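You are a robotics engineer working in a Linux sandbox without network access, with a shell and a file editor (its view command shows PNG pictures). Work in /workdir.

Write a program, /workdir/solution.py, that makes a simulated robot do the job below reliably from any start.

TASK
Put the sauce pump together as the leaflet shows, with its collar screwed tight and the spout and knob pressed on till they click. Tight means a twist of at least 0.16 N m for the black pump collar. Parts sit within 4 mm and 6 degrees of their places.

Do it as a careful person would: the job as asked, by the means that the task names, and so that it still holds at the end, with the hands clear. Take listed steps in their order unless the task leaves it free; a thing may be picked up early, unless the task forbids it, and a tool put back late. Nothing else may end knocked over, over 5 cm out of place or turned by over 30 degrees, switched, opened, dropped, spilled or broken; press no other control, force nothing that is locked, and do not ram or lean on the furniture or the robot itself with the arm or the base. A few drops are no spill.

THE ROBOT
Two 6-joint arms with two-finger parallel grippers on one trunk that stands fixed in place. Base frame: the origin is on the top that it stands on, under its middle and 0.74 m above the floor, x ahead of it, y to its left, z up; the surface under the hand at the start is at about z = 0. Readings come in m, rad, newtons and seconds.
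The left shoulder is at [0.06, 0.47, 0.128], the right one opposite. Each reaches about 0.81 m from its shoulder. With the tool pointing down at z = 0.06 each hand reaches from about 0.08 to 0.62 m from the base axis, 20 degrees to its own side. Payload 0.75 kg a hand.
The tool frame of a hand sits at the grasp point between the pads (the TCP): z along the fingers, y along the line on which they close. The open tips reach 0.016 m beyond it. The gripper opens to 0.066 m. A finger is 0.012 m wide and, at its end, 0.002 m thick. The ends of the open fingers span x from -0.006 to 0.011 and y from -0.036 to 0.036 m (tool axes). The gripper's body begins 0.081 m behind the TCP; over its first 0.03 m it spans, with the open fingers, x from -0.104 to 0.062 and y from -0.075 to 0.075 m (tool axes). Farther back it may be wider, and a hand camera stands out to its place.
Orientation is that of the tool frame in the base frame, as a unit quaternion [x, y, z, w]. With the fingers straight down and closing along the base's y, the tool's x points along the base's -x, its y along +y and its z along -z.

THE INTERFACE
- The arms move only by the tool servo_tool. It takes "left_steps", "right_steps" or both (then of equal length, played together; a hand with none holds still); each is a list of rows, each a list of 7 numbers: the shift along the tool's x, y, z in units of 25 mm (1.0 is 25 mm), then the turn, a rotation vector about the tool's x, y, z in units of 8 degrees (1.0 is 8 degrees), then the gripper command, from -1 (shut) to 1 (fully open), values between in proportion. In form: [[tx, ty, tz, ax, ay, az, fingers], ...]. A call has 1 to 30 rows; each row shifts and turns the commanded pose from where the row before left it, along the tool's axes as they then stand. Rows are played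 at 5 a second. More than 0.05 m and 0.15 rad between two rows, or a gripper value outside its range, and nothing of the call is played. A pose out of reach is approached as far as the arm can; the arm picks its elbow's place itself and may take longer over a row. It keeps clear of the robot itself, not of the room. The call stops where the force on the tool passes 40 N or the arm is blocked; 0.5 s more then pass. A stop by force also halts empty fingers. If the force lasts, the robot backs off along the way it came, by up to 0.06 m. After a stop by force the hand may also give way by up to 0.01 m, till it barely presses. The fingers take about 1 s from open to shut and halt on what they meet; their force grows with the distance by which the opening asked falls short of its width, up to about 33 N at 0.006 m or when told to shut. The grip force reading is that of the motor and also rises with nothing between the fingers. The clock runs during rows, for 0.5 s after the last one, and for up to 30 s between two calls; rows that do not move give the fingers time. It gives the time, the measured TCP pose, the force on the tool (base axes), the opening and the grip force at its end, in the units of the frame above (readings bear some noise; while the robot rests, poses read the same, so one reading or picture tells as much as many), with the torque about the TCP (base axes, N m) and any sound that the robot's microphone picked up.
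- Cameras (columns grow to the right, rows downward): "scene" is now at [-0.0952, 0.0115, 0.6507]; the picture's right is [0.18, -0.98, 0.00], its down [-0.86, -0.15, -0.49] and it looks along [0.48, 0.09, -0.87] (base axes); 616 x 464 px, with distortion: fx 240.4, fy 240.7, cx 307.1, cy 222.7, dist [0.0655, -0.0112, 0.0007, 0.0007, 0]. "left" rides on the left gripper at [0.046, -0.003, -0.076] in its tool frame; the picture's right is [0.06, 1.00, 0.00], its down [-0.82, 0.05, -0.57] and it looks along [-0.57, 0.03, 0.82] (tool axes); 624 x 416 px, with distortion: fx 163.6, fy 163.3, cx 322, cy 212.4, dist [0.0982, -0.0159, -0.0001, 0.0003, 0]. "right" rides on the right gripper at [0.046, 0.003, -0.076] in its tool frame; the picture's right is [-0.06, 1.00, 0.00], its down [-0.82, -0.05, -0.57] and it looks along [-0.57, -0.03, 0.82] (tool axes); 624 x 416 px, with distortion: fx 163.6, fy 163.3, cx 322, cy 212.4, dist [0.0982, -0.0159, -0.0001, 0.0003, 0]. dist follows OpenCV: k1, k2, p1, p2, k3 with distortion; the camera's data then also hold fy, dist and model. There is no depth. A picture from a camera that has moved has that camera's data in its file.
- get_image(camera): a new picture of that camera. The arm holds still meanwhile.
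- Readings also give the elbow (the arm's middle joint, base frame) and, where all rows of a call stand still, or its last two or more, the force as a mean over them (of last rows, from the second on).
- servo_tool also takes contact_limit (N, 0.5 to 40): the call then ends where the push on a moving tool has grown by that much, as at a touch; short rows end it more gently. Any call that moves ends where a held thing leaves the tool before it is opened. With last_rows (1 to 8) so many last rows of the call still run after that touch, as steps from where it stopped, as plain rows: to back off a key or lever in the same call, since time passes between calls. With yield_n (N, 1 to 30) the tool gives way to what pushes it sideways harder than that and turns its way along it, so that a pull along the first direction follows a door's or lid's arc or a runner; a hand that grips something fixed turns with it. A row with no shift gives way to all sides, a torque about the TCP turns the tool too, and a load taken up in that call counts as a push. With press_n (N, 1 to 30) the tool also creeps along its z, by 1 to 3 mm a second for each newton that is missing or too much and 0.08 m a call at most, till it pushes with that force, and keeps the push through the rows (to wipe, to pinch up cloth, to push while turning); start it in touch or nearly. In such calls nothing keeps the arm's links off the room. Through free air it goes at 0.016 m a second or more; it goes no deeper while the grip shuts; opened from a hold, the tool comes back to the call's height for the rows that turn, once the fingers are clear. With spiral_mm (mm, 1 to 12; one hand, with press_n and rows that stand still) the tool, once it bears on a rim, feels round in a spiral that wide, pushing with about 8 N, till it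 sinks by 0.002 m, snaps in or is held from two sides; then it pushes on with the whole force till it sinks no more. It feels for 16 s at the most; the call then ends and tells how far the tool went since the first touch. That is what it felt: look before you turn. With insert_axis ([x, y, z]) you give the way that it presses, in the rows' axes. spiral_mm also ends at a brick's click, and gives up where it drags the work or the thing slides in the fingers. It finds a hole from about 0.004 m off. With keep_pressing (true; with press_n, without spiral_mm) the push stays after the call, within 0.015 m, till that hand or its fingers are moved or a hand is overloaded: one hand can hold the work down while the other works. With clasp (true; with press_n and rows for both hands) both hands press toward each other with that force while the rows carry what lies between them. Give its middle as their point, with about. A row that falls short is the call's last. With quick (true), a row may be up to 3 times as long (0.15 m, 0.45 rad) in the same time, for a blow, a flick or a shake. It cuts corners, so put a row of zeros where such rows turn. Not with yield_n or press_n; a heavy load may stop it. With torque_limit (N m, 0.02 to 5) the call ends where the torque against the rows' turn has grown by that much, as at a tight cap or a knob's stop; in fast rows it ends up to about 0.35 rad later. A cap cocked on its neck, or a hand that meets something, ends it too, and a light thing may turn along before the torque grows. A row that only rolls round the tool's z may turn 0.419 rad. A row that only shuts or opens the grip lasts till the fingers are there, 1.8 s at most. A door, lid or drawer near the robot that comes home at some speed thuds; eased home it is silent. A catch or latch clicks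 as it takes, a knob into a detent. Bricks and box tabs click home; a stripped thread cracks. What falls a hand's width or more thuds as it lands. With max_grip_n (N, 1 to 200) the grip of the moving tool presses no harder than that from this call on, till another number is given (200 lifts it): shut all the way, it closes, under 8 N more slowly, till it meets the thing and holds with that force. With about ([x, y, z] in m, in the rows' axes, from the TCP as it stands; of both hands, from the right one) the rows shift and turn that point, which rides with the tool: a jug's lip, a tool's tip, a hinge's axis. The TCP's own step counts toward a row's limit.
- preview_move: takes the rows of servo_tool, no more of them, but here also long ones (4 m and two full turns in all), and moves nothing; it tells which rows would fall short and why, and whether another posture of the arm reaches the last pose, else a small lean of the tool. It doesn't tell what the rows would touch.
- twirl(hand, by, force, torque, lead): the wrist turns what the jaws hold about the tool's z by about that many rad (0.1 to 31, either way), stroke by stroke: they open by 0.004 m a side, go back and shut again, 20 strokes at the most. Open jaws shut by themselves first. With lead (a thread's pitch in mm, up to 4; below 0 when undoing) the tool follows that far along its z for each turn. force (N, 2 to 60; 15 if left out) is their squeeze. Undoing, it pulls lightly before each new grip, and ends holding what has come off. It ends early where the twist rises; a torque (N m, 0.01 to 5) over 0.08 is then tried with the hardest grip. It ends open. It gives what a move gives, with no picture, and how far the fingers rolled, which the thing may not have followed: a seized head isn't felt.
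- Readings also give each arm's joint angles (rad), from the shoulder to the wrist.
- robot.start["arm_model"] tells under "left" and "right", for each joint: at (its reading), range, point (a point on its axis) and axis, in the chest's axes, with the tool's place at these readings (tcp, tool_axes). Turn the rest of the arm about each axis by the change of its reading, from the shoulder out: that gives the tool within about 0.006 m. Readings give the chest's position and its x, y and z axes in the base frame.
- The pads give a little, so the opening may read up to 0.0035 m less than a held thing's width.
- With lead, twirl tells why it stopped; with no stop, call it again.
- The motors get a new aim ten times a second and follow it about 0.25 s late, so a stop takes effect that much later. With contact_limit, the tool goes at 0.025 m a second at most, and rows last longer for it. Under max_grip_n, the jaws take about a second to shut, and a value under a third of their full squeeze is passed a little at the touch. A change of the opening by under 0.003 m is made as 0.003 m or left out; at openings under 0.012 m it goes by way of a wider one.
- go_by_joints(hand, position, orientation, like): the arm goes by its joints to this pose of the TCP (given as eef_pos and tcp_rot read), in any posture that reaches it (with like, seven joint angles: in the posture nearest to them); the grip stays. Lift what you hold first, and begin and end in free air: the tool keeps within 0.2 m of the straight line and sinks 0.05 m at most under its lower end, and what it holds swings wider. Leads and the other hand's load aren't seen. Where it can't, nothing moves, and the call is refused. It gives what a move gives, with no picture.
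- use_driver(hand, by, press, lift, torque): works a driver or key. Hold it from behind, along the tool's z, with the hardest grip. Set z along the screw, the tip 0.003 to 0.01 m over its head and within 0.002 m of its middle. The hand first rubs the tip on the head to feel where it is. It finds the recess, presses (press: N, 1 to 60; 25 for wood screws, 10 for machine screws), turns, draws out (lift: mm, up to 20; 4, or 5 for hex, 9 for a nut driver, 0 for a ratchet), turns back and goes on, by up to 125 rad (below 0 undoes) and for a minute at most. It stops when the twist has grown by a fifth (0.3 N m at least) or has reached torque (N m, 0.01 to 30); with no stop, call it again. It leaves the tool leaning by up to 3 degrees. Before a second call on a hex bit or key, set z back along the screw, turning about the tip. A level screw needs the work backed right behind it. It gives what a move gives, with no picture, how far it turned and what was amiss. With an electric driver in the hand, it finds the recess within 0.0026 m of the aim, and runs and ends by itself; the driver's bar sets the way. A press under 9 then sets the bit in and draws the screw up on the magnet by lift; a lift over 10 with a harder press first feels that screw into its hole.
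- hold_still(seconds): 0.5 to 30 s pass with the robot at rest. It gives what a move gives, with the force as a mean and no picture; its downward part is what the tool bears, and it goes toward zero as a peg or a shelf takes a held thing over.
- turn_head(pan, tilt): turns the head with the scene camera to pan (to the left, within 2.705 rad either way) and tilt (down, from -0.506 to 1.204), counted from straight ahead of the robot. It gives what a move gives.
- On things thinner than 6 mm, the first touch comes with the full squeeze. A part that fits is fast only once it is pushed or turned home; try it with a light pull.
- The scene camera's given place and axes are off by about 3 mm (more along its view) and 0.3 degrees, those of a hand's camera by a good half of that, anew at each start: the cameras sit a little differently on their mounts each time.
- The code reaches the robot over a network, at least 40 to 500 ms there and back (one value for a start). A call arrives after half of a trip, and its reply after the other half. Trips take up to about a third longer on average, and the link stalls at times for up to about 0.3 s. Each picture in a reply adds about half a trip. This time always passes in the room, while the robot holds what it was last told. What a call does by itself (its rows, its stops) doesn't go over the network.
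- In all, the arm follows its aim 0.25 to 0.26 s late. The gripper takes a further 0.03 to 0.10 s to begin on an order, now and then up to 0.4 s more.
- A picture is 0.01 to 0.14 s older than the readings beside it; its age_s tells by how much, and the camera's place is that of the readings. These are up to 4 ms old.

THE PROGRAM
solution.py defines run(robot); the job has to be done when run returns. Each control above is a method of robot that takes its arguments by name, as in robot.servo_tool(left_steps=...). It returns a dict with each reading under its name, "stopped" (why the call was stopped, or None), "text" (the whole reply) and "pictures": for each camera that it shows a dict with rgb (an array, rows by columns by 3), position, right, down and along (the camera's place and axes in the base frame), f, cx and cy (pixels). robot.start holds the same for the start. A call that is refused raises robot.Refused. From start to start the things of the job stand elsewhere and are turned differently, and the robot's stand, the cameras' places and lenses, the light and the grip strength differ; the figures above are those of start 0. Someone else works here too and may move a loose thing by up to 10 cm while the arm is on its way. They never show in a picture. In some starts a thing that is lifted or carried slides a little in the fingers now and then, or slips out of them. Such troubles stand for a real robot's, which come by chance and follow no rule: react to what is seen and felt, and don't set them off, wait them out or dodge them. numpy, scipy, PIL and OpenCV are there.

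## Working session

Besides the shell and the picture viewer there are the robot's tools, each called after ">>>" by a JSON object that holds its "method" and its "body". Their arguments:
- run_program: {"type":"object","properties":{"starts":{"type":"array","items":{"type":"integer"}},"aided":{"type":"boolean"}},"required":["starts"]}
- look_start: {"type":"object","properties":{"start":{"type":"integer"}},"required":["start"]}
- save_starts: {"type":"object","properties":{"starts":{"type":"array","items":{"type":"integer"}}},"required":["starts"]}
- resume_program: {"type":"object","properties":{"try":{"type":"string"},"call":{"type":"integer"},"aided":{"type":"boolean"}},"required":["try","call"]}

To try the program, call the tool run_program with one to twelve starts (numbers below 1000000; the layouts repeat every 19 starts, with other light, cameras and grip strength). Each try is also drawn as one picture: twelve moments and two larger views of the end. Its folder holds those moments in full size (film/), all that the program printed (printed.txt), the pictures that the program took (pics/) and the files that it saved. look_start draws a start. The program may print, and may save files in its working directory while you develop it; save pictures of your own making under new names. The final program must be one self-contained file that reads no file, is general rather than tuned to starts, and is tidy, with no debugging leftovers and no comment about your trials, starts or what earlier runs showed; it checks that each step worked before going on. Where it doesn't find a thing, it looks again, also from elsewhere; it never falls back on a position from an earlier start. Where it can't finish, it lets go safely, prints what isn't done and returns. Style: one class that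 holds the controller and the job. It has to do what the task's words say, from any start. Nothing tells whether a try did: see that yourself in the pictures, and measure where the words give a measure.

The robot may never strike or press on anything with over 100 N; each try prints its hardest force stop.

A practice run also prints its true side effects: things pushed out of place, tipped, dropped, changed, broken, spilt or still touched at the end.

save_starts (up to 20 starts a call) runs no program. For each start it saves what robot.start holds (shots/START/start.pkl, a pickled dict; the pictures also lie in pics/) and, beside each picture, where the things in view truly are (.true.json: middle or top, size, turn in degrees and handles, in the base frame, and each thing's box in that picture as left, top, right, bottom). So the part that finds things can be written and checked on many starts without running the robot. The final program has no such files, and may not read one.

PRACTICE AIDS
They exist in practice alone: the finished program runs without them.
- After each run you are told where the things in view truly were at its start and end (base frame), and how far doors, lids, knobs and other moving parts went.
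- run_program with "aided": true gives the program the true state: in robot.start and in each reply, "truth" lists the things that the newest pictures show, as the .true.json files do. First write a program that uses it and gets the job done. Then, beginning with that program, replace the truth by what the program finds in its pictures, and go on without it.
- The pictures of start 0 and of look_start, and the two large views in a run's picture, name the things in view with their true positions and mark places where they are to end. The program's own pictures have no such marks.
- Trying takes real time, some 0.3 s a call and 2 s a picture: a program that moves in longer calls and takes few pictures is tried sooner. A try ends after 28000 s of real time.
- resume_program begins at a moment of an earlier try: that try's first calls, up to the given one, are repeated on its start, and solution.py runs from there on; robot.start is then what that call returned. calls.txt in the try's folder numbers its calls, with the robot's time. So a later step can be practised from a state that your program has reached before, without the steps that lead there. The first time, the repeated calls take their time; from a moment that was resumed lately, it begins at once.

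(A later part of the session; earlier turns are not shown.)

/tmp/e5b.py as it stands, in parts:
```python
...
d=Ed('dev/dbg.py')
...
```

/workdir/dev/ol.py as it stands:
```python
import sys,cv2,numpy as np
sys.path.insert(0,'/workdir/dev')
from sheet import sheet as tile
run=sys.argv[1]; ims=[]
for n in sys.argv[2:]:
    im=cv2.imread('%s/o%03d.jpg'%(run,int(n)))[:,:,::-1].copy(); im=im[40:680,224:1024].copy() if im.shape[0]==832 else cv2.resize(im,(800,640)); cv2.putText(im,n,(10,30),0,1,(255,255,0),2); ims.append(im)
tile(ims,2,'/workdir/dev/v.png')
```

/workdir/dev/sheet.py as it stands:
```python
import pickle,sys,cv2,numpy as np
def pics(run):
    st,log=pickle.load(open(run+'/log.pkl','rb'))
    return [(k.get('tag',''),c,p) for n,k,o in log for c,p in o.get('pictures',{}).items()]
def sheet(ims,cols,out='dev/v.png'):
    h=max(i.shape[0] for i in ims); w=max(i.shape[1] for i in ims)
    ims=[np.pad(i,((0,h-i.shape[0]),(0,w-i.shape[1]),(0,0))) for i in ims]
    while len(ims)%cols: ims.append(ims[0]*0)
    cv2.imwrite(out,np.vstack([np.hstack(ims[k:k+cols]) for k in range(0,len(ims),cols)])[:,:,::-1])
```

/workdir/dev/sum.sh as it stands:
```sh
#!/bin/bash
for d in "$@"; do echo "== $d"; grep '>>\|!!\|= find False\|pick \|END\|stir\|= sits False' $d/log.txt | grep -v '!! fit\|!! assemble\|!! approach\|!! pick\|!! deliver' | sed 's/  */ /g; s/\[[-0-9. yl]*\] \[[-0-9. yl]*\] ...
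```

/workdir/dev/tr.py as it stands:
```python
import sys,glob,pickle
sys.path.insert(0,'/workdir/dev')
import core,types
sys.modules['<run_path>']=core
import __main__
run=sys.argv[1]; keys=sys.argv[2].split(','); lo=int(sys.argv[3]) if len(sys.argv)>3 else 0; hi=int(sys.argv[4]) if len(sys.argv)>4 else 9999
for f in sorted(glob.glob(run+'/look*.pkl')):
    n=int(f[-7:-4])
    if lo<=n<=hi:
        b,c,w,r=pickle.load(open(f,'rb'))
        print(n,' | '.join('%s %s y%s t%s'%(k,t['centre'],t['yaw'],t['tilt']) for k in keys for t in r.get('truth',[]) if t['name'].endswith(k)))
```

>>> {"method": "run_program", "body": {"starts": [17,1,2,3,4,5,6,7], "aided": true}}

```text
start 17: the program ran to its end; ended at 1151 s after 403 calls; force stops 0; side effects: none; picture: runs/037_start17/film.png
truly, at the start (base frame, m): steel sauce well middle [0.312, 0.019, 0.048], turned 129.0 degrees; pump body middle [0.432, 0.195, 0.057], turned 94.0 degrees; pump lid middle [0.236, 0.253, 0.012], turned -110.0 degrees; pump plunger middle [0.46, -0.119, 0.078], turned -82.0 degrees; black pump collar middle [0.306, -0.254, 0.01], turned 140.0 degrees; pump spout middle [0.472, -0.205, 0.05], turned -82.0 degrees; red pump knob middle [0.174, -0.007, 0.014], turned -28.0 degrees; end fork middle [0.23, -1.038, 0.016], turned -90.0 degrees; pump parts holder middle [0.464, -0.148, 0.026], turned -82.0 degrees; leaflet middle [0.644, -0.066, 0.133], turned -97.0 degrees
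truly, at the end (base frame, m): steel sauce well middle [0.312, 0.019, 0.048], turned 129.0 degrees; pump body middle [0.312, 0.018, 0.069], turned -52.0 degrees; pump lid middle [0.311, 0.019, 0.1], turned -51.0 degrees; pump plunger middle [0.293, 0.043, 0.098], turned -48.0 degrees; black pump collar middle [0.293, 0.043, 0.122], turned 122.0 degrees; pump spout middle [0.498, -0.178, 0.037], turned 165.0 degrees; red pump knob middle [0.174, -0.007, 0.014], turned -28.0 degrees
{'spout': 'near', 'knob': 'near'}
Setback: the fingers missed the spout
Setback: neither hand can take the spout to its place
Setback: neither hand can take the spout to its place
Setback: neither hand can take the spout to its place
Setback: neither hand can take the spout to its place
Setback: neither hand can take the spout to its place
Setback: neither hand can take the spout to its place
Setback: neither hand can take the spout to its place
Setback: neither hand can take the spout to its place
Setback: neither hand can take the spout to its place
Not done: spout, knob

start 1: the program ran to its end; ended at 1437 s after 606 calls; force stops 1, the hardest at 45 N; side effects: none; picture: runs/037_start1/film.png
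truly, at the start (base frame, m): steel sauce well middle [0.204, -0.043, 0.048], turned 78.0 degrees; pump body middle [0.44, 0.164, 0.057], turned 164.0 degrees; pump lid middle [0.176, 0.174, 0.012], turned 158.0 degrees; pump plunger middle [0.478, -0.255, 0.078], turned -111.0 degrees; black pump collar middle [0.226, -0.184, 0.01], turned -142.0 degrees; pump spout middle [0.447, -0.337, 0.05], turned -111.0 degrees; red pump knob middle [0.325, -0.012, 0.014], turned 33.0 degrees; pump parts holder middle [0.467, -0.283, 0.026], turned -111.0 degrees; leaflet middle [0.625, 0.028, 0.133], turned -90.0 degrees
truly, at the end (base frame, m): steel sauce well middle [0.205, -0.043, 0.048], turned 78.0 degrees; pump body middle [0.205, -0.043, 0.069], turned -103.0 degrees; pump lid middle [0.205, -0.044, 0.1], turned -102.0 degrees; pump plunger middle [0.212, -0.013, 0.098], turned -123.0 degrees; black pump collar middle [0.212, -0.013, 0.122], turned 147.0 degrees; pump spout middle [0.19, -0.11, 0.128], turned -101.0 degrees; red pump knob middle [0.212, -0.013, 0.172], turned -39.0 degrees; pump parts holder middle [0.467, -0.284, 0.026], turned -111.0 degrees
{'body': 'near', 'plunger': 'near', 'spout': 'near'}
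Setback: the fingers missed the spout
The pump is assembled.

start 2: the program ran to its end; ended at 1571 s after 587 calls; force stops 0; side effects: none; picture: runs/037_start2/film.png
truly, at the start (base frame, m): steel sauce well middle [0.362, 0.013, 0.048], turned -162.0 degrees; pump body middle [0.381, 0.271, 0.057], turned -13.0 degrees; pump lid middle [0.126, 0.048, 0.012], turned 92.0 degrees; pump plunger middle [0.379, -0.189, 0.078], turned -116.0 degrees; black pump collar middle [0.213, -0.196, 0.01], turned 39.0 degrees; pump spout middle [0.34, -0.268, 0.05], turned -116.0 degrees; red pump knob middle [0.127, -0.121, 0.014], turned 91.0 degrees; pump parts holder middle [0.365, -0.216, 0.026], turned -116.0 degrees; leaflet middle [0.588, -0.015, 0.133], turned -95.0 degrees
truly, at the end (base frame, m): steel sauce well middle [0.363, 0.013, 0.048], turned -162.0 degrees; pump body middle [0.365, 0.012, 0.069], turned 18.0 degrees; pump lid middle [0.364, 0.013, 0.1], turned 18.0 degrees; pump plunger middle [0.335, 0.003, 0.098], turned -165.0 degrees; black pump collar middle [0.335, 0.003, 0.122], turned 40.0 degrees; pump spout middle [0.43, 0.033, 0.128], turned 17.0 degrees; red pump knob middle [0.335, 0.003, 0.172], turned 142.0 degrees; pump parts holder middle [0.365, -0.217, 0.026], turned -116.0 degrees
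{'lid': 'near', 'plunger': 'near', 'spout': 'near'}
Setback: the plunger is not where it was expected
The pump is assembled.

start 3: the program ran to its end; ended at 1554 s after 515 calls; force stops 0; side effects: none; picture: runs/037_start3/film.png
truly, at the start (base frame, m): steel sauce well middle [0.284, 0.057, 0.048], turned -83.0 degrees; pump body middle [0.404, 0.372, 0.057], turned -62.0 degrees; pump lid middle [0.208, 0.291, 0.012], turned -151.0 degrees; pump plunger middle [0.297, -0.089, 0.078], turned -106.0 degrees; black pump collar middle [0.175, 0.162, 0.01], turned -103.0 degrees; pump spout middle [0.274, -0.173, 0.05], turned -106.0 degrees; red pump knob middle [0.099, 0.052, 0.014], turned 150.0 degrees; pump parts holder middle [0.289, -0.118, 0.026], turned -106.0 degrees; leaflet middle [0.542, 0.061, 0.133], turned -84.0 degrees
truly, at the end (base frame, m): steel sauce well middle [0.284, 0.057, 0.048], turned -83.0 degrees; pump body middle [0.285, 0.056, 0.069], turned -83.0 degrees; pump lid middle [0.284, 0.057, 0.1], turned -84.0 degrees; pump plunger middle [0.281, 0.087, 0.098], turned -99.0 degrees; black pump collar middle [0.282, 0.087, 0.122], turned -67.0 degrees; pump spout middle [0.253, -0.299, 0.007], turned -92.0 degrees; red pump knob middle [0.099, 0.052, 0.014], turned 150.0 degrees
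{'body': 'near', 'spout': 'near'}
Setback: the fingers missed the spout
Setback: the fingers missed the spout
Setback: the spout has slid in the fingers
Setback: neither hand can take the spout to its place
Setback: neither hand can take the spout to its place
Setback: neither hand can take the spout to its place
Setback: neither hand can take the spout to its place
Setback: neither hand can take the spout to its place
Setback: neither hand can take the spout to its place
Not done: spout, knob

start 4: the program ran to its end; ended at 1210 s after 422 calls; force stops 0; side effects: none; picture: runs/037_start4/film.png
truly, at the start (base frame, m): steel sauce well middle [0.158, -0.041, 0.048], turned 77.0 degrees; pump body middle [0.293, 0.139, 0.057], turned 66.0 degrees; pump lid middle [0.142, 0.186, 0.012], turned 110.0 degrees; pump plunger middle [0.361, -0.214, 0.078], turned -106.0 degrees; black pump collar middle [0.139, -0.315, 0.01], turned -157.0 degrees; pump spout middle [0.338, -0.298, 0.05], turned -106.0 degrees; red pump knob middle [0.292, -0.115, 0.014], turned -113.0 degrees; pump parts holder middle [0.353, -0.243, 0.026], turned -106.0 degrees; leaflet middle [0.534, 0.006, 0.133], turned -89.0 degrees
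truly, at the end (base frame, m): steel sauce well middle [0.158, -0.041, 0.048], turned 76.0 degrees; pump body middle [0.155, -0.04, 0.072], turned -104.0 degrees; pump lid middle [0.153, -0.04, 0.1], turned -104.0 degrees; pump plunger middle [0.161, -0.01, 0.102], turned -73.0 degrees; black pump collar middle [0.16, -0.01, 0.126], turned -80.0 degrees; pump spout middle [0.327, -0.188, 0.007], turned -130.0 degrees; red pump knob middle [0.292, -0.115, 0.014], turned -113.0 degrees; pump parts holder middle [0.353, -0.243, 0.026], turned -106.0 degrees
{'collar': 'near', 'spout': 'near'}
Setback: the spout has slipped out of the fingers
Setback: neither hand can take the spout to its place
Setback: neither hand can take the spout to its place
Setback: neither hand can take the spout to its place
Setback: neither hand can take the spout to its place
Setback: neither hand can take the spout to its place
Setback: neither hand can take the spout to its place
Setback: neither hand can take the spout to its place
Setback: neither hand can take the spout to its place
Setback: neither hand can take the spout to its place
Not done: spout, knob

start 5: the program ran to its end; ended at 1297 s after 596 calls; force stops 0; side effects: none; picture: runs/037_start5/film.png
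truly, at the start (base frame, m): steel sauce well middle [0.171, 0.046, 0.048], turned 171.0 degrees; pump body middle [0.317, 0.197, 0.057], turned -95.0 degrees; pump lid middle [0.052, 0.288, 0.012], turned -21.0 degrees; pump plunger middle [0.292, -0.205, 0.078], turned -66.0 degrees; black pump collar middle [0.084, -0.199, 0.01], turned 17.0 degrees; pump spout middle [0.327, -0.285, 0.05], turned -66.0 degrees; red pump knob middle [0.167, -0.326, 0.014], turned 2.0 degrees; leaflet middle [0.481, 0.003, 0.133], turned -88.0 degrees; pump parts holder middle [0.304, -0.232, 0.026], turned -66.0 degrees
truly, at the end (base frame, m): steel sauce well middle [0.171, 0.046, 0.048], turned 171.0 degrees; pump body middle [0.172, 0.046, 0.069], turned -11.0 degrees; pump lid middle [0.171, 0.045, 0.1], turned -10.0 degrees; pump plunger middle [0.142, 0.051, 0.098], turned 179.0 degrees; black pump collar middle [0.141, 0.052, 0.122], turned 37.0 degrees; pump spout middle [0.239, 0.032, 0.128], turned -12.0 degrees; red pump knob middle [0.142, 0.051, 0.172], turned 64.0 degrees; pump parts holder middle [0.301, -0.234, 0.026], turned -68.0 degrees
{'plunger': 'near', 'spout': 'near', 'knob': 'near'}
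The pump is assembled.

start 6: the program ran to its end; ended at 638 s after 167 calls; force stops 0; side effects: none; picture: runs/037_start6/film.png
truly, at the start (base frame, m): steel sauce well middle [0.338, 0.099, 0.048], turned 171.0 degrees; pump body middle [0.147, 0.246, 0.057], turned -114.0 degrees; pump lid middle [0.175, -0.125, 0.012], turned -102.0 degrees; pump plunger middle [0.388, -0.046, 0.078], turned -85.0 degrees; black pump collar middle [0.334, -0.218, 0.01], turned -145.0 degrees; pump spout middle [0.395, -0.133, 0.05], turned -85.0 degrees; red pump knob middle [0.297, -0.022, 0.014], turned 169.0 degrees; pump parts holder middle [0.39, -0.076, 0.026], turned -85.0 degrees; leaflet middle [0.584, -0.01, 0.133], turned -80.0 degrees
truly, at the end (base frame, m): steel sauce well middle [0.338, 0.099, 0.048], turned 171.0 degrees; pump body middle [0.338, 0.099, 0.069], turned -9.0 degrees; pump lid middle [0.339, 0.098, 0.1], turned -9.0 degrees; pump plunger middle [0.425, 0.047, 0.011], turned -39.0 degrees; black pump collar middle [0.334, -0.218, 0.01], turned -145.0 degrees; pump spout middle [0.395, -0.133, 0.05], turned -85.0 degrees; red pump knob middle [0.297, -0.022, 0.014], turned 169.0 degrees
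{'plunger': 'near', 'collar': 'near', 'spout': 'near'}
Setback: neither hand can take the plunger to its place
Setback: neither hand can take the plunger to its place
Setback: neither hand can take the plunger to its place
Setback: neither hand can take the plunger to its place
Setback: neither hand can take the plunger to its place
Setback: neither hand can take the plunger to its place
Setback: neither hand can take the plunger to its place
Setback: neither hand can take the plunger to its place
Setback: neither hand can take the plunger to its place
Setback: neither hand can take the plunger to its place
Not done: plunger, collar, tightening, spout, knob

start 7: the program ran to its end; ended at 1351 s after 509 calls; force stops 1, the hardest at 41 N; side effects: none; picture: runs/037_start7/film.png
truly, at the start (base frame, m): steel sauce well middle [0.385, -0.052, 0.048], turned -90.0 degrees; pump body middle [0.372, 0.228, 0.057], turned 61.0 degrees; pump lid middle [0.199, 0.21, 0.012], turned 129.0 degrees; pump plunger middle [0.424, -0.227, 0.078], turned -68.0 degrees; black pump collar middle [0.208, -0.185, 0.01], turned 14.0 degrees; pump spout middle [0.456, -0.308, 0.05], turned -68.0 degrees; red pump knob middle [0.249, -0.103, 0.014], turned -169.0 degrees; pump parts holder middle [0.435, -0.255, 0.026], turned -68.0 degrees; leaflet middle [0.605, 0.025, 0.133], turned -90.0 degrees
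truly, at the end (base frame, m): steel sauce well middle [0.385, -0.052, 0.048], turned -90.0 degrees; pump body middle [0.385, -0.052, 0.069], turned 88.0 degrees; pump lid middle [0.384, -0.052, 0.1], turned 89.0 degrees; pump plunger middle [0.384, -0.083, 0.098], turned 54.0 degrees; black pump collar middle [0.384, -0.083, 0.122], turned 2.0 degrees; pump spout middle [0.242, -0.286, 0.007], turned -147.0 degrees; red pump knob middle [0.22, -0.08, 0.014], turned 138.0 degrees; pump parts holder middle [0.433, -0.257, 0.026], turned -68.0 degrees
{'plunger': 'near', 'spout': 'near'}
Setback: the spout has slid in the fingers
Setback: neither hand can take the spout to its place
Setback: neither hand can take the spout to its place
Setback: neither hand can take the spout to its place
Setback: neither hand can take the spout to its place
Setback: neither hand can take the spout to its place
Setback: neither hand can take the spout to its place
Setback: neither hand can take the spout to its place
Setback: neither hand can take the spout to its place
Setback: neither hand can take the spout to its place
Setback: neither hand can take the spout to its place
Not done: spout, knob
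```

```bash
cd /workdir && cp dev/solution_22tries.py solution.py; python3 dev/tr.py runs/037_start4 well,body,lid 0 500 | awk 'NR%2==0' | cut -c1-190 | tail -42; W=170 dev/sum.sh runs/037_start4 | head -30
```

```text
22 well [0.158, -0.041, 0.048] y77.0 t0 | body [0.293, 0.139, 0.057] y66.0 t0 | lid [0.142, 0.186, 0.012] y110.0 t0
26 well [0.158, -0.041, 0.048] y77.0 t0 | body [0.293, 0.139, 0.057] y66.0 t0 | lid [0.142, 0.186, 0.012] y110.0 t0
32 well [0.158, -0.041, 0.048] y77.0 t0 | body [0.291, 0.14, 0.084] y67.0 t1 | lid [0.142, 0.186, 0.012] y110.0 t0
36 well [0.158, -0.041, 0.048] y77.0 t0 | body [0.157, -0.04, 0.17] y-103.0 t1 | lid [0.142, 0.186, 0.012] y110.0 t0
59 well [0.158, -0.041, 0.048] y77.0 t0 | body [0.158, -0.041, 0.095] y-103.0 t1 | lid [0.142, 0.186, 0.012] y110.0 t0
72 well [0.158, -0.041, 0.048] y77.0 t0 | body [0.159, -0.041, 0.069] y-103.0 t0 | lid [0.142, 0.186, 0.012] y110.0 t0
75 well [0.158, -0.041, 0.048] y77.0 t0 | body [0.159, -0.041, 0.069] y-103.0 t0 | lid [0.142, 0.186, 0.012] y110.0 t0
80 well [0.158, -0.041, 0.048] y77.0 t0 | body [0.159, -0.041, 0.069] y-103.0 t0 | lid [0.142, 0.186, 0.012] y110.0 t0
86 well [0.158, -0.041, 0.048] y77.0 t0 | body [0.159, -0.041, 0.069] y-103.0 t0 | lid [0.158, -0.038, 0.161] y-103.0 t1
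91 well [0.158, -0.041, 0.048] y77.0 t0 | body [0.159, -0.041, 0.069] y-103.0 t0 | lid [0.156, -0.042, 0.145] y-104.0 t1
103 well [0.158, -0.041, 0.048] y77.0 t0 | body [0.159, -0.041, 0.069] y-103.0 t0 | lid [0.157, -0.041, 0.116] y-103.0 t1
114 well [0.158, -0.041, 0.048] y77.0 t0 | body [0.159, -0.041, 0.069] y-103.0 t0 | lid [0.158, -0.042, 0.1] y-103.0 t0
118 well [0.158, -0.041, 0.048] y77.0 t0 | body [0.159, -0.041, 0.069] y-103.0 t0 | lid [0.158, -0.042, 0.1] y-103.0 t0
123 well [0.158, -0.041, 0.048] y77.0 t0 | body [0.159, -0.041, 0.069] y-103.0 t0 | lid [0.158, -0.042, 0.1] y-103.0 t0
128 well [0.158, -0.041, 0.048] y77.0 t0 | body [0.159, -0.041, 0.069] y-103.0 t0 | lid [0.158, -0.042, 0.1] y-103.0 t0
133 well [0.158, -0.041, 0.048] y77.0 t0 | body [0.159, -0.041, 0.069] y-103.0 t0 | lid [0.158, -0.042, 0.1] y-103.0 t0
166 well [0.158, -0.041, 0.048] y77.0 t0 | body [0.155, -0.04, 0.072] y-103.0 t1 | lid [0.154, -0.04, 0.097] y-103.0 t12
170 well [0.158, -0.041, 0.048] y77.0 t0 | body [0.155, -0.04, 0.072] y-103.0 t1 | lid [0.154, -0.04, 0.097] y-103.0 t12
175 well [0.158, -0.041, 0.048] y77.0 t0 | body [0.155, -0.04, 0.072] y-103.0 t1 | lid [0.154, -0.04, 0.097] y-103.0 t12
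182 well [0.158, -0.041, 0.048] y77.0 t0 | body [0.155, -0.04, 0.072] y-103.0 t1 | lid [0.154, -0.04, 0.097] y-103.0 t12
187 well [0.158, -0.041, 0.048] y77.0 t0 | body [0.155, -0.04, 0.072] y-103.0 t1 | lid [0.154, -0.04, 0.097] y-103.0 t12
191 well [0.158, -0.041, 0.048] y77.0 t0 | body [0.155, -0.04, 0.072] y-103.0 t1 | lid [0.154, -0.04, 0.097] y-103.0 t12
196 well [0.158, -0.041, 0.048] y77.0 t0 | body [0.155, -0.04, 0.072] y-103.0 t1 | lid [0.154, -0.04, 0.097] y-103.0 t12
201 well [0.158, -0.041, 0.048] y77.0 t0 | body [0.155, -0.04, 0.072] y-103.0 t1 | lid [0.154, -0.04, 0.097] y-103.0 t12
204 well [0.158, -0.041, 0.048] y77.0 t0 | body [0.155, -0.04, 0.072] y-103.0 t1 | lid [0.154, -0.04, 0.097] y-103.0 t12
215 well [0.158, -0.041, 0.048] y77.0 t0 | body [0.155, -0.04, 0.072] y-103.0 t1 | lid [0.154, -0.04, 0.097] y-103.0 t12
231 well [0.158, -0.041, 0.048] y77.0 t0 | body [0.155, -0.04, 0.073] y-103.0 t2 | lid [0.154, -0.04, 0.098] y-103.0 t12
245 well [0.158, -0.041, 0.048] y77.0 t0 | body [0.155, -0.04, 0.072] y-104.0 t2 | lid [0.153, -0.04, 0.099] y-103.0 t11
255 well [0.158, -0.04, 0.048] y76.0 t0 | body [0.155, -0.04, 0.072] y-104.0 t2 | lid [0.153, -0.039, 0.099] y-104.0 t11
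258 well [0.158, -0.04, 0.048] y76.0 t0 | body [0.155, -0.04, 0.072] y-104.0 t2 | lid [0.153, -0.039, 0.099] y-104.0 t11
263 well [0.158, -0.04, 0.048] y76.0 t0 | body [0.155, -0.04, 0.072] y-104.0 t2 | lid [0.153, -0.039, 0.099] y-104.0 t11
302 well [0.158, -0.04, 0.048] y76.0 t0 | body [0.155, -0.04, 0.071] y-104.0 t2 | lid [0.153, -0.039, 0.1] y-104.0 t10
346 well [0.158, -0.041, 0.048] y76.0 t0 | body [0.155, -0.039, 0.071] y-104.0 t2 | lid [0.153, -0.04, 0.1] y-104.0 t9
387 well [0.158, -0.041, 0.048] y76.0 t0 | body [0.155, -0.04, 0.072] y-104.0 t2 | lid [0.153, -0.04, 0.1] y-104.0 t9
390 well [0.158, -0.041, 0.048] y76.0 t0 | body [0.155, -0.04, 0.072] y-104.0 t2 | lid [0.153, -0.04, 0.1] y-104.0 t9
395 well [0.158, -0.041, 0.048] y76.0 t0 | body [0.155, -0.04, 0.072] y-104.0 t2 | lid [0.153, -0.04, 0.1] y-104.0 t9
404 well [0.158, -0.041, 0.048] y76.0 t0 | body [0.155, -0.04, 0.072] y-104.0 t2 | lid [0.153, -0.04, 0.1] y-104.0 t9
409 well [0.158, -0.041, 0.048] y76.0 t0 | body [0.155, -0.04, 0.072] y-104.0 t2 | lid [0.153, -0.04, 0.1] y-104.0 t9
414 well [0.158, -0.041, 0.048] y76.0 t0 | body [0.155, -0.04, 0.072] y-104.0 t2 | lid [0.153, -0.04, 0.1] y-104.0 t9
416 well [0.158, -0.041, 0.048] y76.0 t0 | body [0.155, -0.04, 0.072] y-104.0 t2 | lid [0.153, -0.04, 0.1] y-104.0 t9
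418 well [0.158, -0.041, 0.048] y76.0 t0 | body [0.155, -0.04, 0.072] y-104.0 t2 | lid [0.153, -0.04, 0.1] y-104.0 t9
420 well [0.158, -0.041, 0.048] y76.0 t0 | body [0.155, -0.04, 0.072] y-104.0 t2 | lid [0.153, -0.04, 0.1] y-104.0 t9
== runs/037_start4
 22 76 pick body {cost=0.1841 hand=left grasp=h-90 t7 x-31 z95.0}
 72 178 = sits False 0.0s
 73 178 pick lid {cost=0.1358 hand=left grasp=h90 t15 x-31 z19.5}
115 255 pick plunger {cost=0.007732 hand=right grasp=h150 t23 x0 z122.0}
167 355 pick collar {cost=0.149 hand=right grasp=h-0 t23 x0 z12.0}
189 427 pick collar {cost=0.1054 hand=right grasp=h-150 t15 x0 z12.0}
231 503 = sits False 0.0s
232 506 stir right  0.0034 0
242 523 = sits False 0.0s
388 825 pick spout {cost=0.05634 hand=right grasp=h180 t15 x0 z15.0}
399 851 >> servo_tool stopped in row 6 (right hand): the held thing left the tool; the commanded pose is now the measured one stopped in row 6 (right hand): the held thin
399 851 !! travel Trouble('the spout has slipped out of the fingers')
422 1209 END [('well', [0.158, -0.041, 0.048], 76.0, 0), ('body', [0.155, -0.04, 0.072], -104.0, 2), ('lid', [0.153, -0.04, 0.1], -104.0, 9), ('plunger', [0.161, -0.01, 0
```

```bash
cd /workdir && python3 dev/tr.py runs/037_start4 body,lid,plunger 126 170 | cut -c1-190; awk '$1>=126 && $1<=176' runs/037_start4/log.txt | sed 's/  */ /g' | cut -c1-210
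```

```text
126 body [0.159, -0.041, 0.069] y-103.0 t0 | lid [0.158, -0.042, 0.1] y-103.0 t0 | plunger [0.361, -0.214, 0.123] y-106.0 t1
128 body [0.159, -0.041, 0.069] y-103.0 t0 | lid [0.158, -0.042, 0.1] y-103.0 t0 | plunger [0.165, -0.012, 0.216] y-73.0 t1
129 body [0.159, -0.041, 0.069] y-103.0 t0 | lid [0.158, -0.042, 0.1] y-103.0 t0 | plunger [0.165, -0.012, 0.216] y-73.0 t1
133 body [0.159, -0.041, 0.069] y-103.0 t0 | lid [0.158, -0.042, 0.1] y-103.0 t0 | plunger [0.163, -0.011, 0.204] y-73.0 t1
162 body [0.155, -0.04, 0.072] y-103.0 t1 | lid [0.154, -0.04, 0.097] y-103.0 t13 | plunger [0.162, -0.01, 0.102] y-72.0 t1
166 body [0.155, -0.04, 0.072] y-103.0 t1 | lid [0.154, -0.04, 0.097] y-103.0 t12 | plunger [0.161, -0.01, 0.102] y-72.0 t0
167 body [0.155, -0.04, 0.072] y-103.0 t1 | lid [0.154, -0.04, 0.097] y-103.0 t12 | plunger [0.161, -0.01, 0.102] y-72.0 t0
170 body [0.155, -0.04, 0.072] y-103.0 t1 | lid [0.154, -0.04, 0.097] y-103.0 t12 | plunger [0.161, -0.01, 0.102] y-72.0 t0
126 286 look right well:0.90 holder:0.88 leaflet:0.87 plunger:0.86 spout:0.83 knob:0.86 | err plunger(0.6 0.9 -0.3 0.0 0.0)
126 286 in hand plunger grip pt [2.5 0. 9.9] axis [-0.389 0.013 -0.921] world [364.6 -212.2 50.7 y-106 l1.0]
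126 286 deliver plunger .
126 286 plan plunger .
126 286 = plan {base=body cost=0.004761 hand=right} 0.0s
126 286 lower plunger {base=body cost=0.004761 hand=right}
126 286 park left
126 286 travel right [168.8 -9.6 278.3 y83 l157.4]
127 292 glide right z 277.7 err [ 0.6 -0.7 -0.9] 0.4 F [ 3. 10. 3.3] w 10.8 T -0.02
128 292 look right leaflet:0.87 body:0.82 lid:0.81 plunger:0.84 | err body(-0.1 0.4 0.4 -0.0 0.5) plunger(1.0 0.9 1.3 0.0 -0.2)
128 292 on well body [0.3 -0.3 12.4 y-180 l0.5]
128 292 in hand plunger grip pt [ 2.5 0. 10. ] axis [-0.388 0.012 -0.921] world [167.8 -10.0 145.3 y-73 l0.8]
129 292 look scene well:0.92 holder:0.89 leaflet:0.91 body:0.88 lid:0.89 plunger:0.83 collar:0.90 spout:0.87 knob:0.91 | err plunger(0.9 0.9 1.0 0.0 -0.2)
129 292 in hand plunger grip pt [ 2.4 0. 10. ] axis [-0.389 0.012 -0.921] world [167.6 -10.1 145.0 y-73 l0.8]
130 296 glide right z 274.1 err [0.8 0.7 0.7] 0.2 F [ 1.9 10. 2.5] w 10.8 T 0.01
131 297 push right z 268.9 err [ 0.2 0.1 -0.5] 0.1 F [ 2.7 10.7 3.7] w 10.8 T -0.01
132 299 push right z 265.7 err [-0.5 -0.2 0.3] 0.1 F [3. 9.4 3.6] w 10.8 T 0.01
133 299 look right leaflet:0.87 body:0.83 lid:0.81 plunger:0.84 | err body(-0.2 0.3 0.3 -0.1 0.6) plunger(1.1 0.4 1.4 0.0 -0.4)
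133 299 on well body [0.1 -0.2 12.3 y-180 l0.6]
133 299 in hand plunger grip pt [ 2.5 0. 10. ] axis [-0.388 0.012 -0.921] world [165.8 -9.1 133.4 y-73 l0.6]
134 302 push right z 265.3 err [-0.3 -0.2 0.1] 0.2 F [1.8 6.6 0.5] w 10.8 T 0.00
135 303 push right z 261.5 err [-0.4 0.2 0.2] 0.2 F [3.2 9.2 2.2] w 10.8 T 0.01
136 304 push right z 257.7 err [-0.6 0.1 0.4] 0.3 F [ 2.9 10.2 3.5] w 10.8 T -0.01
137 306 push right z 255.2 err [ 0.9 -0. 2. ] 0.4 F [2.7 7.8 3.1] w 10.8 T -0.00
138 307 push right z 252.2 err [ 0.7 -0.8 2.9] 0.5 F [2.2 5.5 3.5] w 10.8 T -0.01
139 309 push right z 246.9 err [ 0.2 -0.5 1.6] 0.2 F [0.8 3.1 3.3] w 10.8 T 0.03
140 311 push right z 241.9 err [ 0.2 -0.3 0.6] 0.2 F [1.4 2.1 2.4] w 10.8 T -0.00
141 312 push right z 234.3 err [-0.3 0.2 -2.9] 0.3 F [1.3 1.1 2.6] w 10.8 T 0.01
142 314 push right z 230.5 err [ 0. 0.5 -2.7] 0.3 F [2. 6.7 3.2] w 10.8 T 0.03
143 316 push right z 228.9 err [ 0.4 -0.1 -0.4] 0.2 F [ 3.4 10.3 1.9] w 10.8 T 0.00
144 318 push right z 225.2 err [-0.1 -0.1 -0.1] 0.2 F [2.9 6.4 2.2] w 10.8 T 0.03
145 319 push right z 221.3 err [-0.3 0.2 0. ] 0.4 F [2.1 8.4 2. ] w 10.8 T 0.00
146 321 push right z 216.9 err [-0.2 0.3 -0.4] 0.2 F [ 0.6 -0.8 -1.6] w 10.8 T 0.06
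147 322 push right z 213.8 err [-0.1 0. 0.5] 0.2 F [ 0.2 -0.9 0.9] w 10.8 T -0.01
148 324 push right z 209.4 err [0.1 0. 0.1] 0.3 F [-0.1 1.1 1.9] w 10.8 T 0.01
149 326 push right z 204.4 err [-0.5 -0.2 -0.9] 0.3 F [0.8 0.9 2.7] w 10.8 T -0.02
150 327 push right z 200.1 err [-0.6 -0.4 -1.2] 0.2 F [0.5 2.2 2.3] w 10.8 T -0.08
151 329 push right z 198.1 err [-0.2 0.5 0.8] 0.2 F [-1.4 -1.5 2.1] w 10.8 T 0.02
152 331 push right z 193.5 err [-2.3 0.4 0.2] 0.3 F [0.4 0.7 2.9] w 10.8 T -0.01
153 332 push right z 189.4 err [-1.2 0.2 0.1] 0.3 F [-0.8 1.3 2.6] w 10.8 T 0.01
154 334 push right z 185.3 err [-1.8 0.4 0. ] 0.3 F [-0.7 0.9 2.9] w 10.8 T -0.02
155 336 push right z 180.4 err [-1.6 0.3 -0.9] 0.3 F [-0.7 1.9 3.1] w 10.8 T 0.01
156 337 push right z 177.9 err [-2.1 0.5 0.7] 0.2 F [-0.7 2.7 2.8] w 10.8 T -0.05
157 339 push right z 173.2 err [-2.1 0.4 -0.1] 0.3 F [-1.9 1.5 2.8] w 10.8 T 0.02
158 341 push right z 170.6 err [-1.8 0.4 1.4] 0.3 F [-1.6 0.2 2.7] w 10.8 T 0.02
159 342 push right z 167.6 err [-2. 0.8 2.3] 0.1 F [-2.6 0. 5.5] w 10.8 T -0.04
160 344 push right z 163.1 err [-2. 0.5 1.9] 0.2 F [-2.8 1.8 4. ] w 10.8 T 0.04
161 346 push right z 163.0 err [-2.3 1. 5.7] 0.6 F [-2.5 -3.4 13.7] w 10.8 T 0.05
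162 346 look right leaflet:0.86 body:0.79 lid:0.61 plunger:0.76 | err plunger(4.4 -0.4 0.3 0.0 -0.5)
162 346 in hand plunger grip pt [2.5 0. 9.9] axis [-0.387 0.011 -0.922] world [167.8 -8.6 30.3 y-73 l0.5]
162 346 sits plunger {base=body cost=0.004761 hand=right}
162 346 = sits True 0.0s
162 346 let_go right
163 349 bear 0 [169.2 -10.6 162.3 y82 l157.0] F [-1.6 -2.3 6.1] T [-0.24 0. -0.02] w 10.8 [('plunger', [0.162, -0.01, 0.102], 1)]
164 352 squeeze right 0.0318 -> 31.7 0.0
165 355 push right z 214.2 err [ 6.8 -1.3 0.9] 0.8 F [-0.5 1.8 -4. ] w 31.7 T -0.00
166 355 look right leaflet:0.89 body:0.82 lid:0.68 plunger:0.82 knob:0.81 | err plunger(4.5 0.5 -2.9 0.0 0.6)
166 355 on body plunger [-31.3 -0.0 14.4 y30 l0.6]
166 355 sits plunger {base=body cost=0} 0.004
166 355 = sits True 0.0s
166 355 = fit True 11.4s
167 355 look scene well:0.92 holder:0.90 leaflet:0.90 body:0.88 lid:0.82 plunger:0.88 collar:0.90 spout:0.87 | err 
167 355 SPOIL collar near
167 355 goals collar
167 355 plan collar .
167 355 = plan {cost=0.149 hand=right grasp=h-0 t23 x0 z12.0} 0.4s
167 355 = goals . 0.4s
167 355 plan collar .
167 355 = plan {cost=0.149 hand=right grasp=h-0 t23 x0 z12.0} 0.4s
167 355 pick collar {cost=0.149 hand=right grasp=h-0 t23 x0 z12.0}
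167 355 approach right collar [-2.0 0.0 22.0 y0 l157.5]
167 355 park left
167 355 travel right [127.6 -294.7 72.8 y-53 l157.5]
169 366 glide right z 73.3 err [ 1.9 -1.4 -0.1] 0.5 F [-0.8 0.5 3.1] w 60.8 T 0.01
170 366 look right holder:0.89 collar:0.88 | err collar(1.5 -0.3 0.0 0.0 0.0)
171 369 glide right z 48.2 err [-0.1 -0.1 0.3] 0.8 F [0.6 2.1 2.4] w 60.8 T 0.02
172 369 look right collar:0.88 | err collar(1.6 -0.3 0.0 0.0 0.0)
173 372 glide right z 27.9 err [-0.9 0.3 0.3] 0.3 F [0.4 1.2 3.2] w 60.8 T -0.05
174 374 glide right z 22.0 err [ 0.4 -0.1 -0.1] 0.3 F [-1. 1.1 3.2] w 60.8 T -0.00
175 374 look right collar:0.87 | err collar(1.6 -0.2 0.0 0.0 0.0)
176 378 squeeze right 0 -> 39.7 33.5
176 378 raise_hand right 0.03
```

```bash
cd /workdir && python3 dev/ol.py runs/037_start4 162 166 167 204 && python3 - <<'EOF'
import glob,re,numpy as np
rows=[]
for f in sorted(glob.glob('/workdir/runs/03[1-7]_*/log.txt')):
    on=False; v={'scene':[], 'hand':[]}
    for l in open(f):
        if 'lower plunger' in l: on=True
        if ' screw' in l: break
        m=re.search(r'look (\w+) .*?lid:([\d.]+)',l)
        if on and m: v['scene' if m[1]=='scene' else 'hand'].append(float(m[2]))
    if v['hand']: rows.append((f.split('/')[3],min(v['hand']),np.median(v['hand']),min(v['scene'] or [9])))
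for r in sorted(rows,key=lambda r:r[1])[:14]: print(*[x if isinstance(x,str) else '%.2f'%x for x in r])
print(len(rows))
EOF
grep "look .*lid:" runs/037_start4/log.txt | awk '$1>=160 && $1<=390' | sed 's/  */ /g' | grep -o "^[0-9]* [0-9]* look [a-z]*\|lid:[0-9.]*" | paste - - | awk '{printf "%s %s %s; ",$1,$4,$5}'
```

```text
037_start4 0.61 0.72 0.82
031_start71 0.69 0.72 0.89
031_start74 0.69 0.74 0.87
037_start1 0.69 0.75 0.87
031_start72 0.71 0.82 0.84
033_start11 0.71 0.78 0.86
037_start3 0.73 0.87 0.86
037_start7 0.73 0.79 0.84
032_start81 0.74 0.78 0.87
032_start80 0.75 0.81 0.88
033_start4 0.75 0.79 0.88
037_start2 0.75 0.81 0.86
037_start5 0.75 0.82 0.88
031_start73 0.78 0.81 0.88
24
162 right lid:0.61; 166 right lid:0.68; 167 scene lid:0.82; 182 scene lid:0.82; 184 scene lid:0.83; 187 right lid:0.65; 189 right lid:0.69; 203 right lid:0.77; 204 scene lid:0.83; 208 right lid:0.77; 215 right lid:0.75; 223 right lid:0.72; 231 right lid:0.68; 242 right lid:0.73; 245 right lid:0.67; 251 right lid:0.70; 255 right lid:0.74; 256 scene lid:0.86; 258 right lid:0.67; 260 right lid:0.66; 263 right lid:0.65; 282 right lid:0.70; 302 right lid:0.70; 322 right lid:0.68; 346 right lid:0.70; 377 right lid:0.70; 387 right lid:0.72; 388 scene lid:0.83; 
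```

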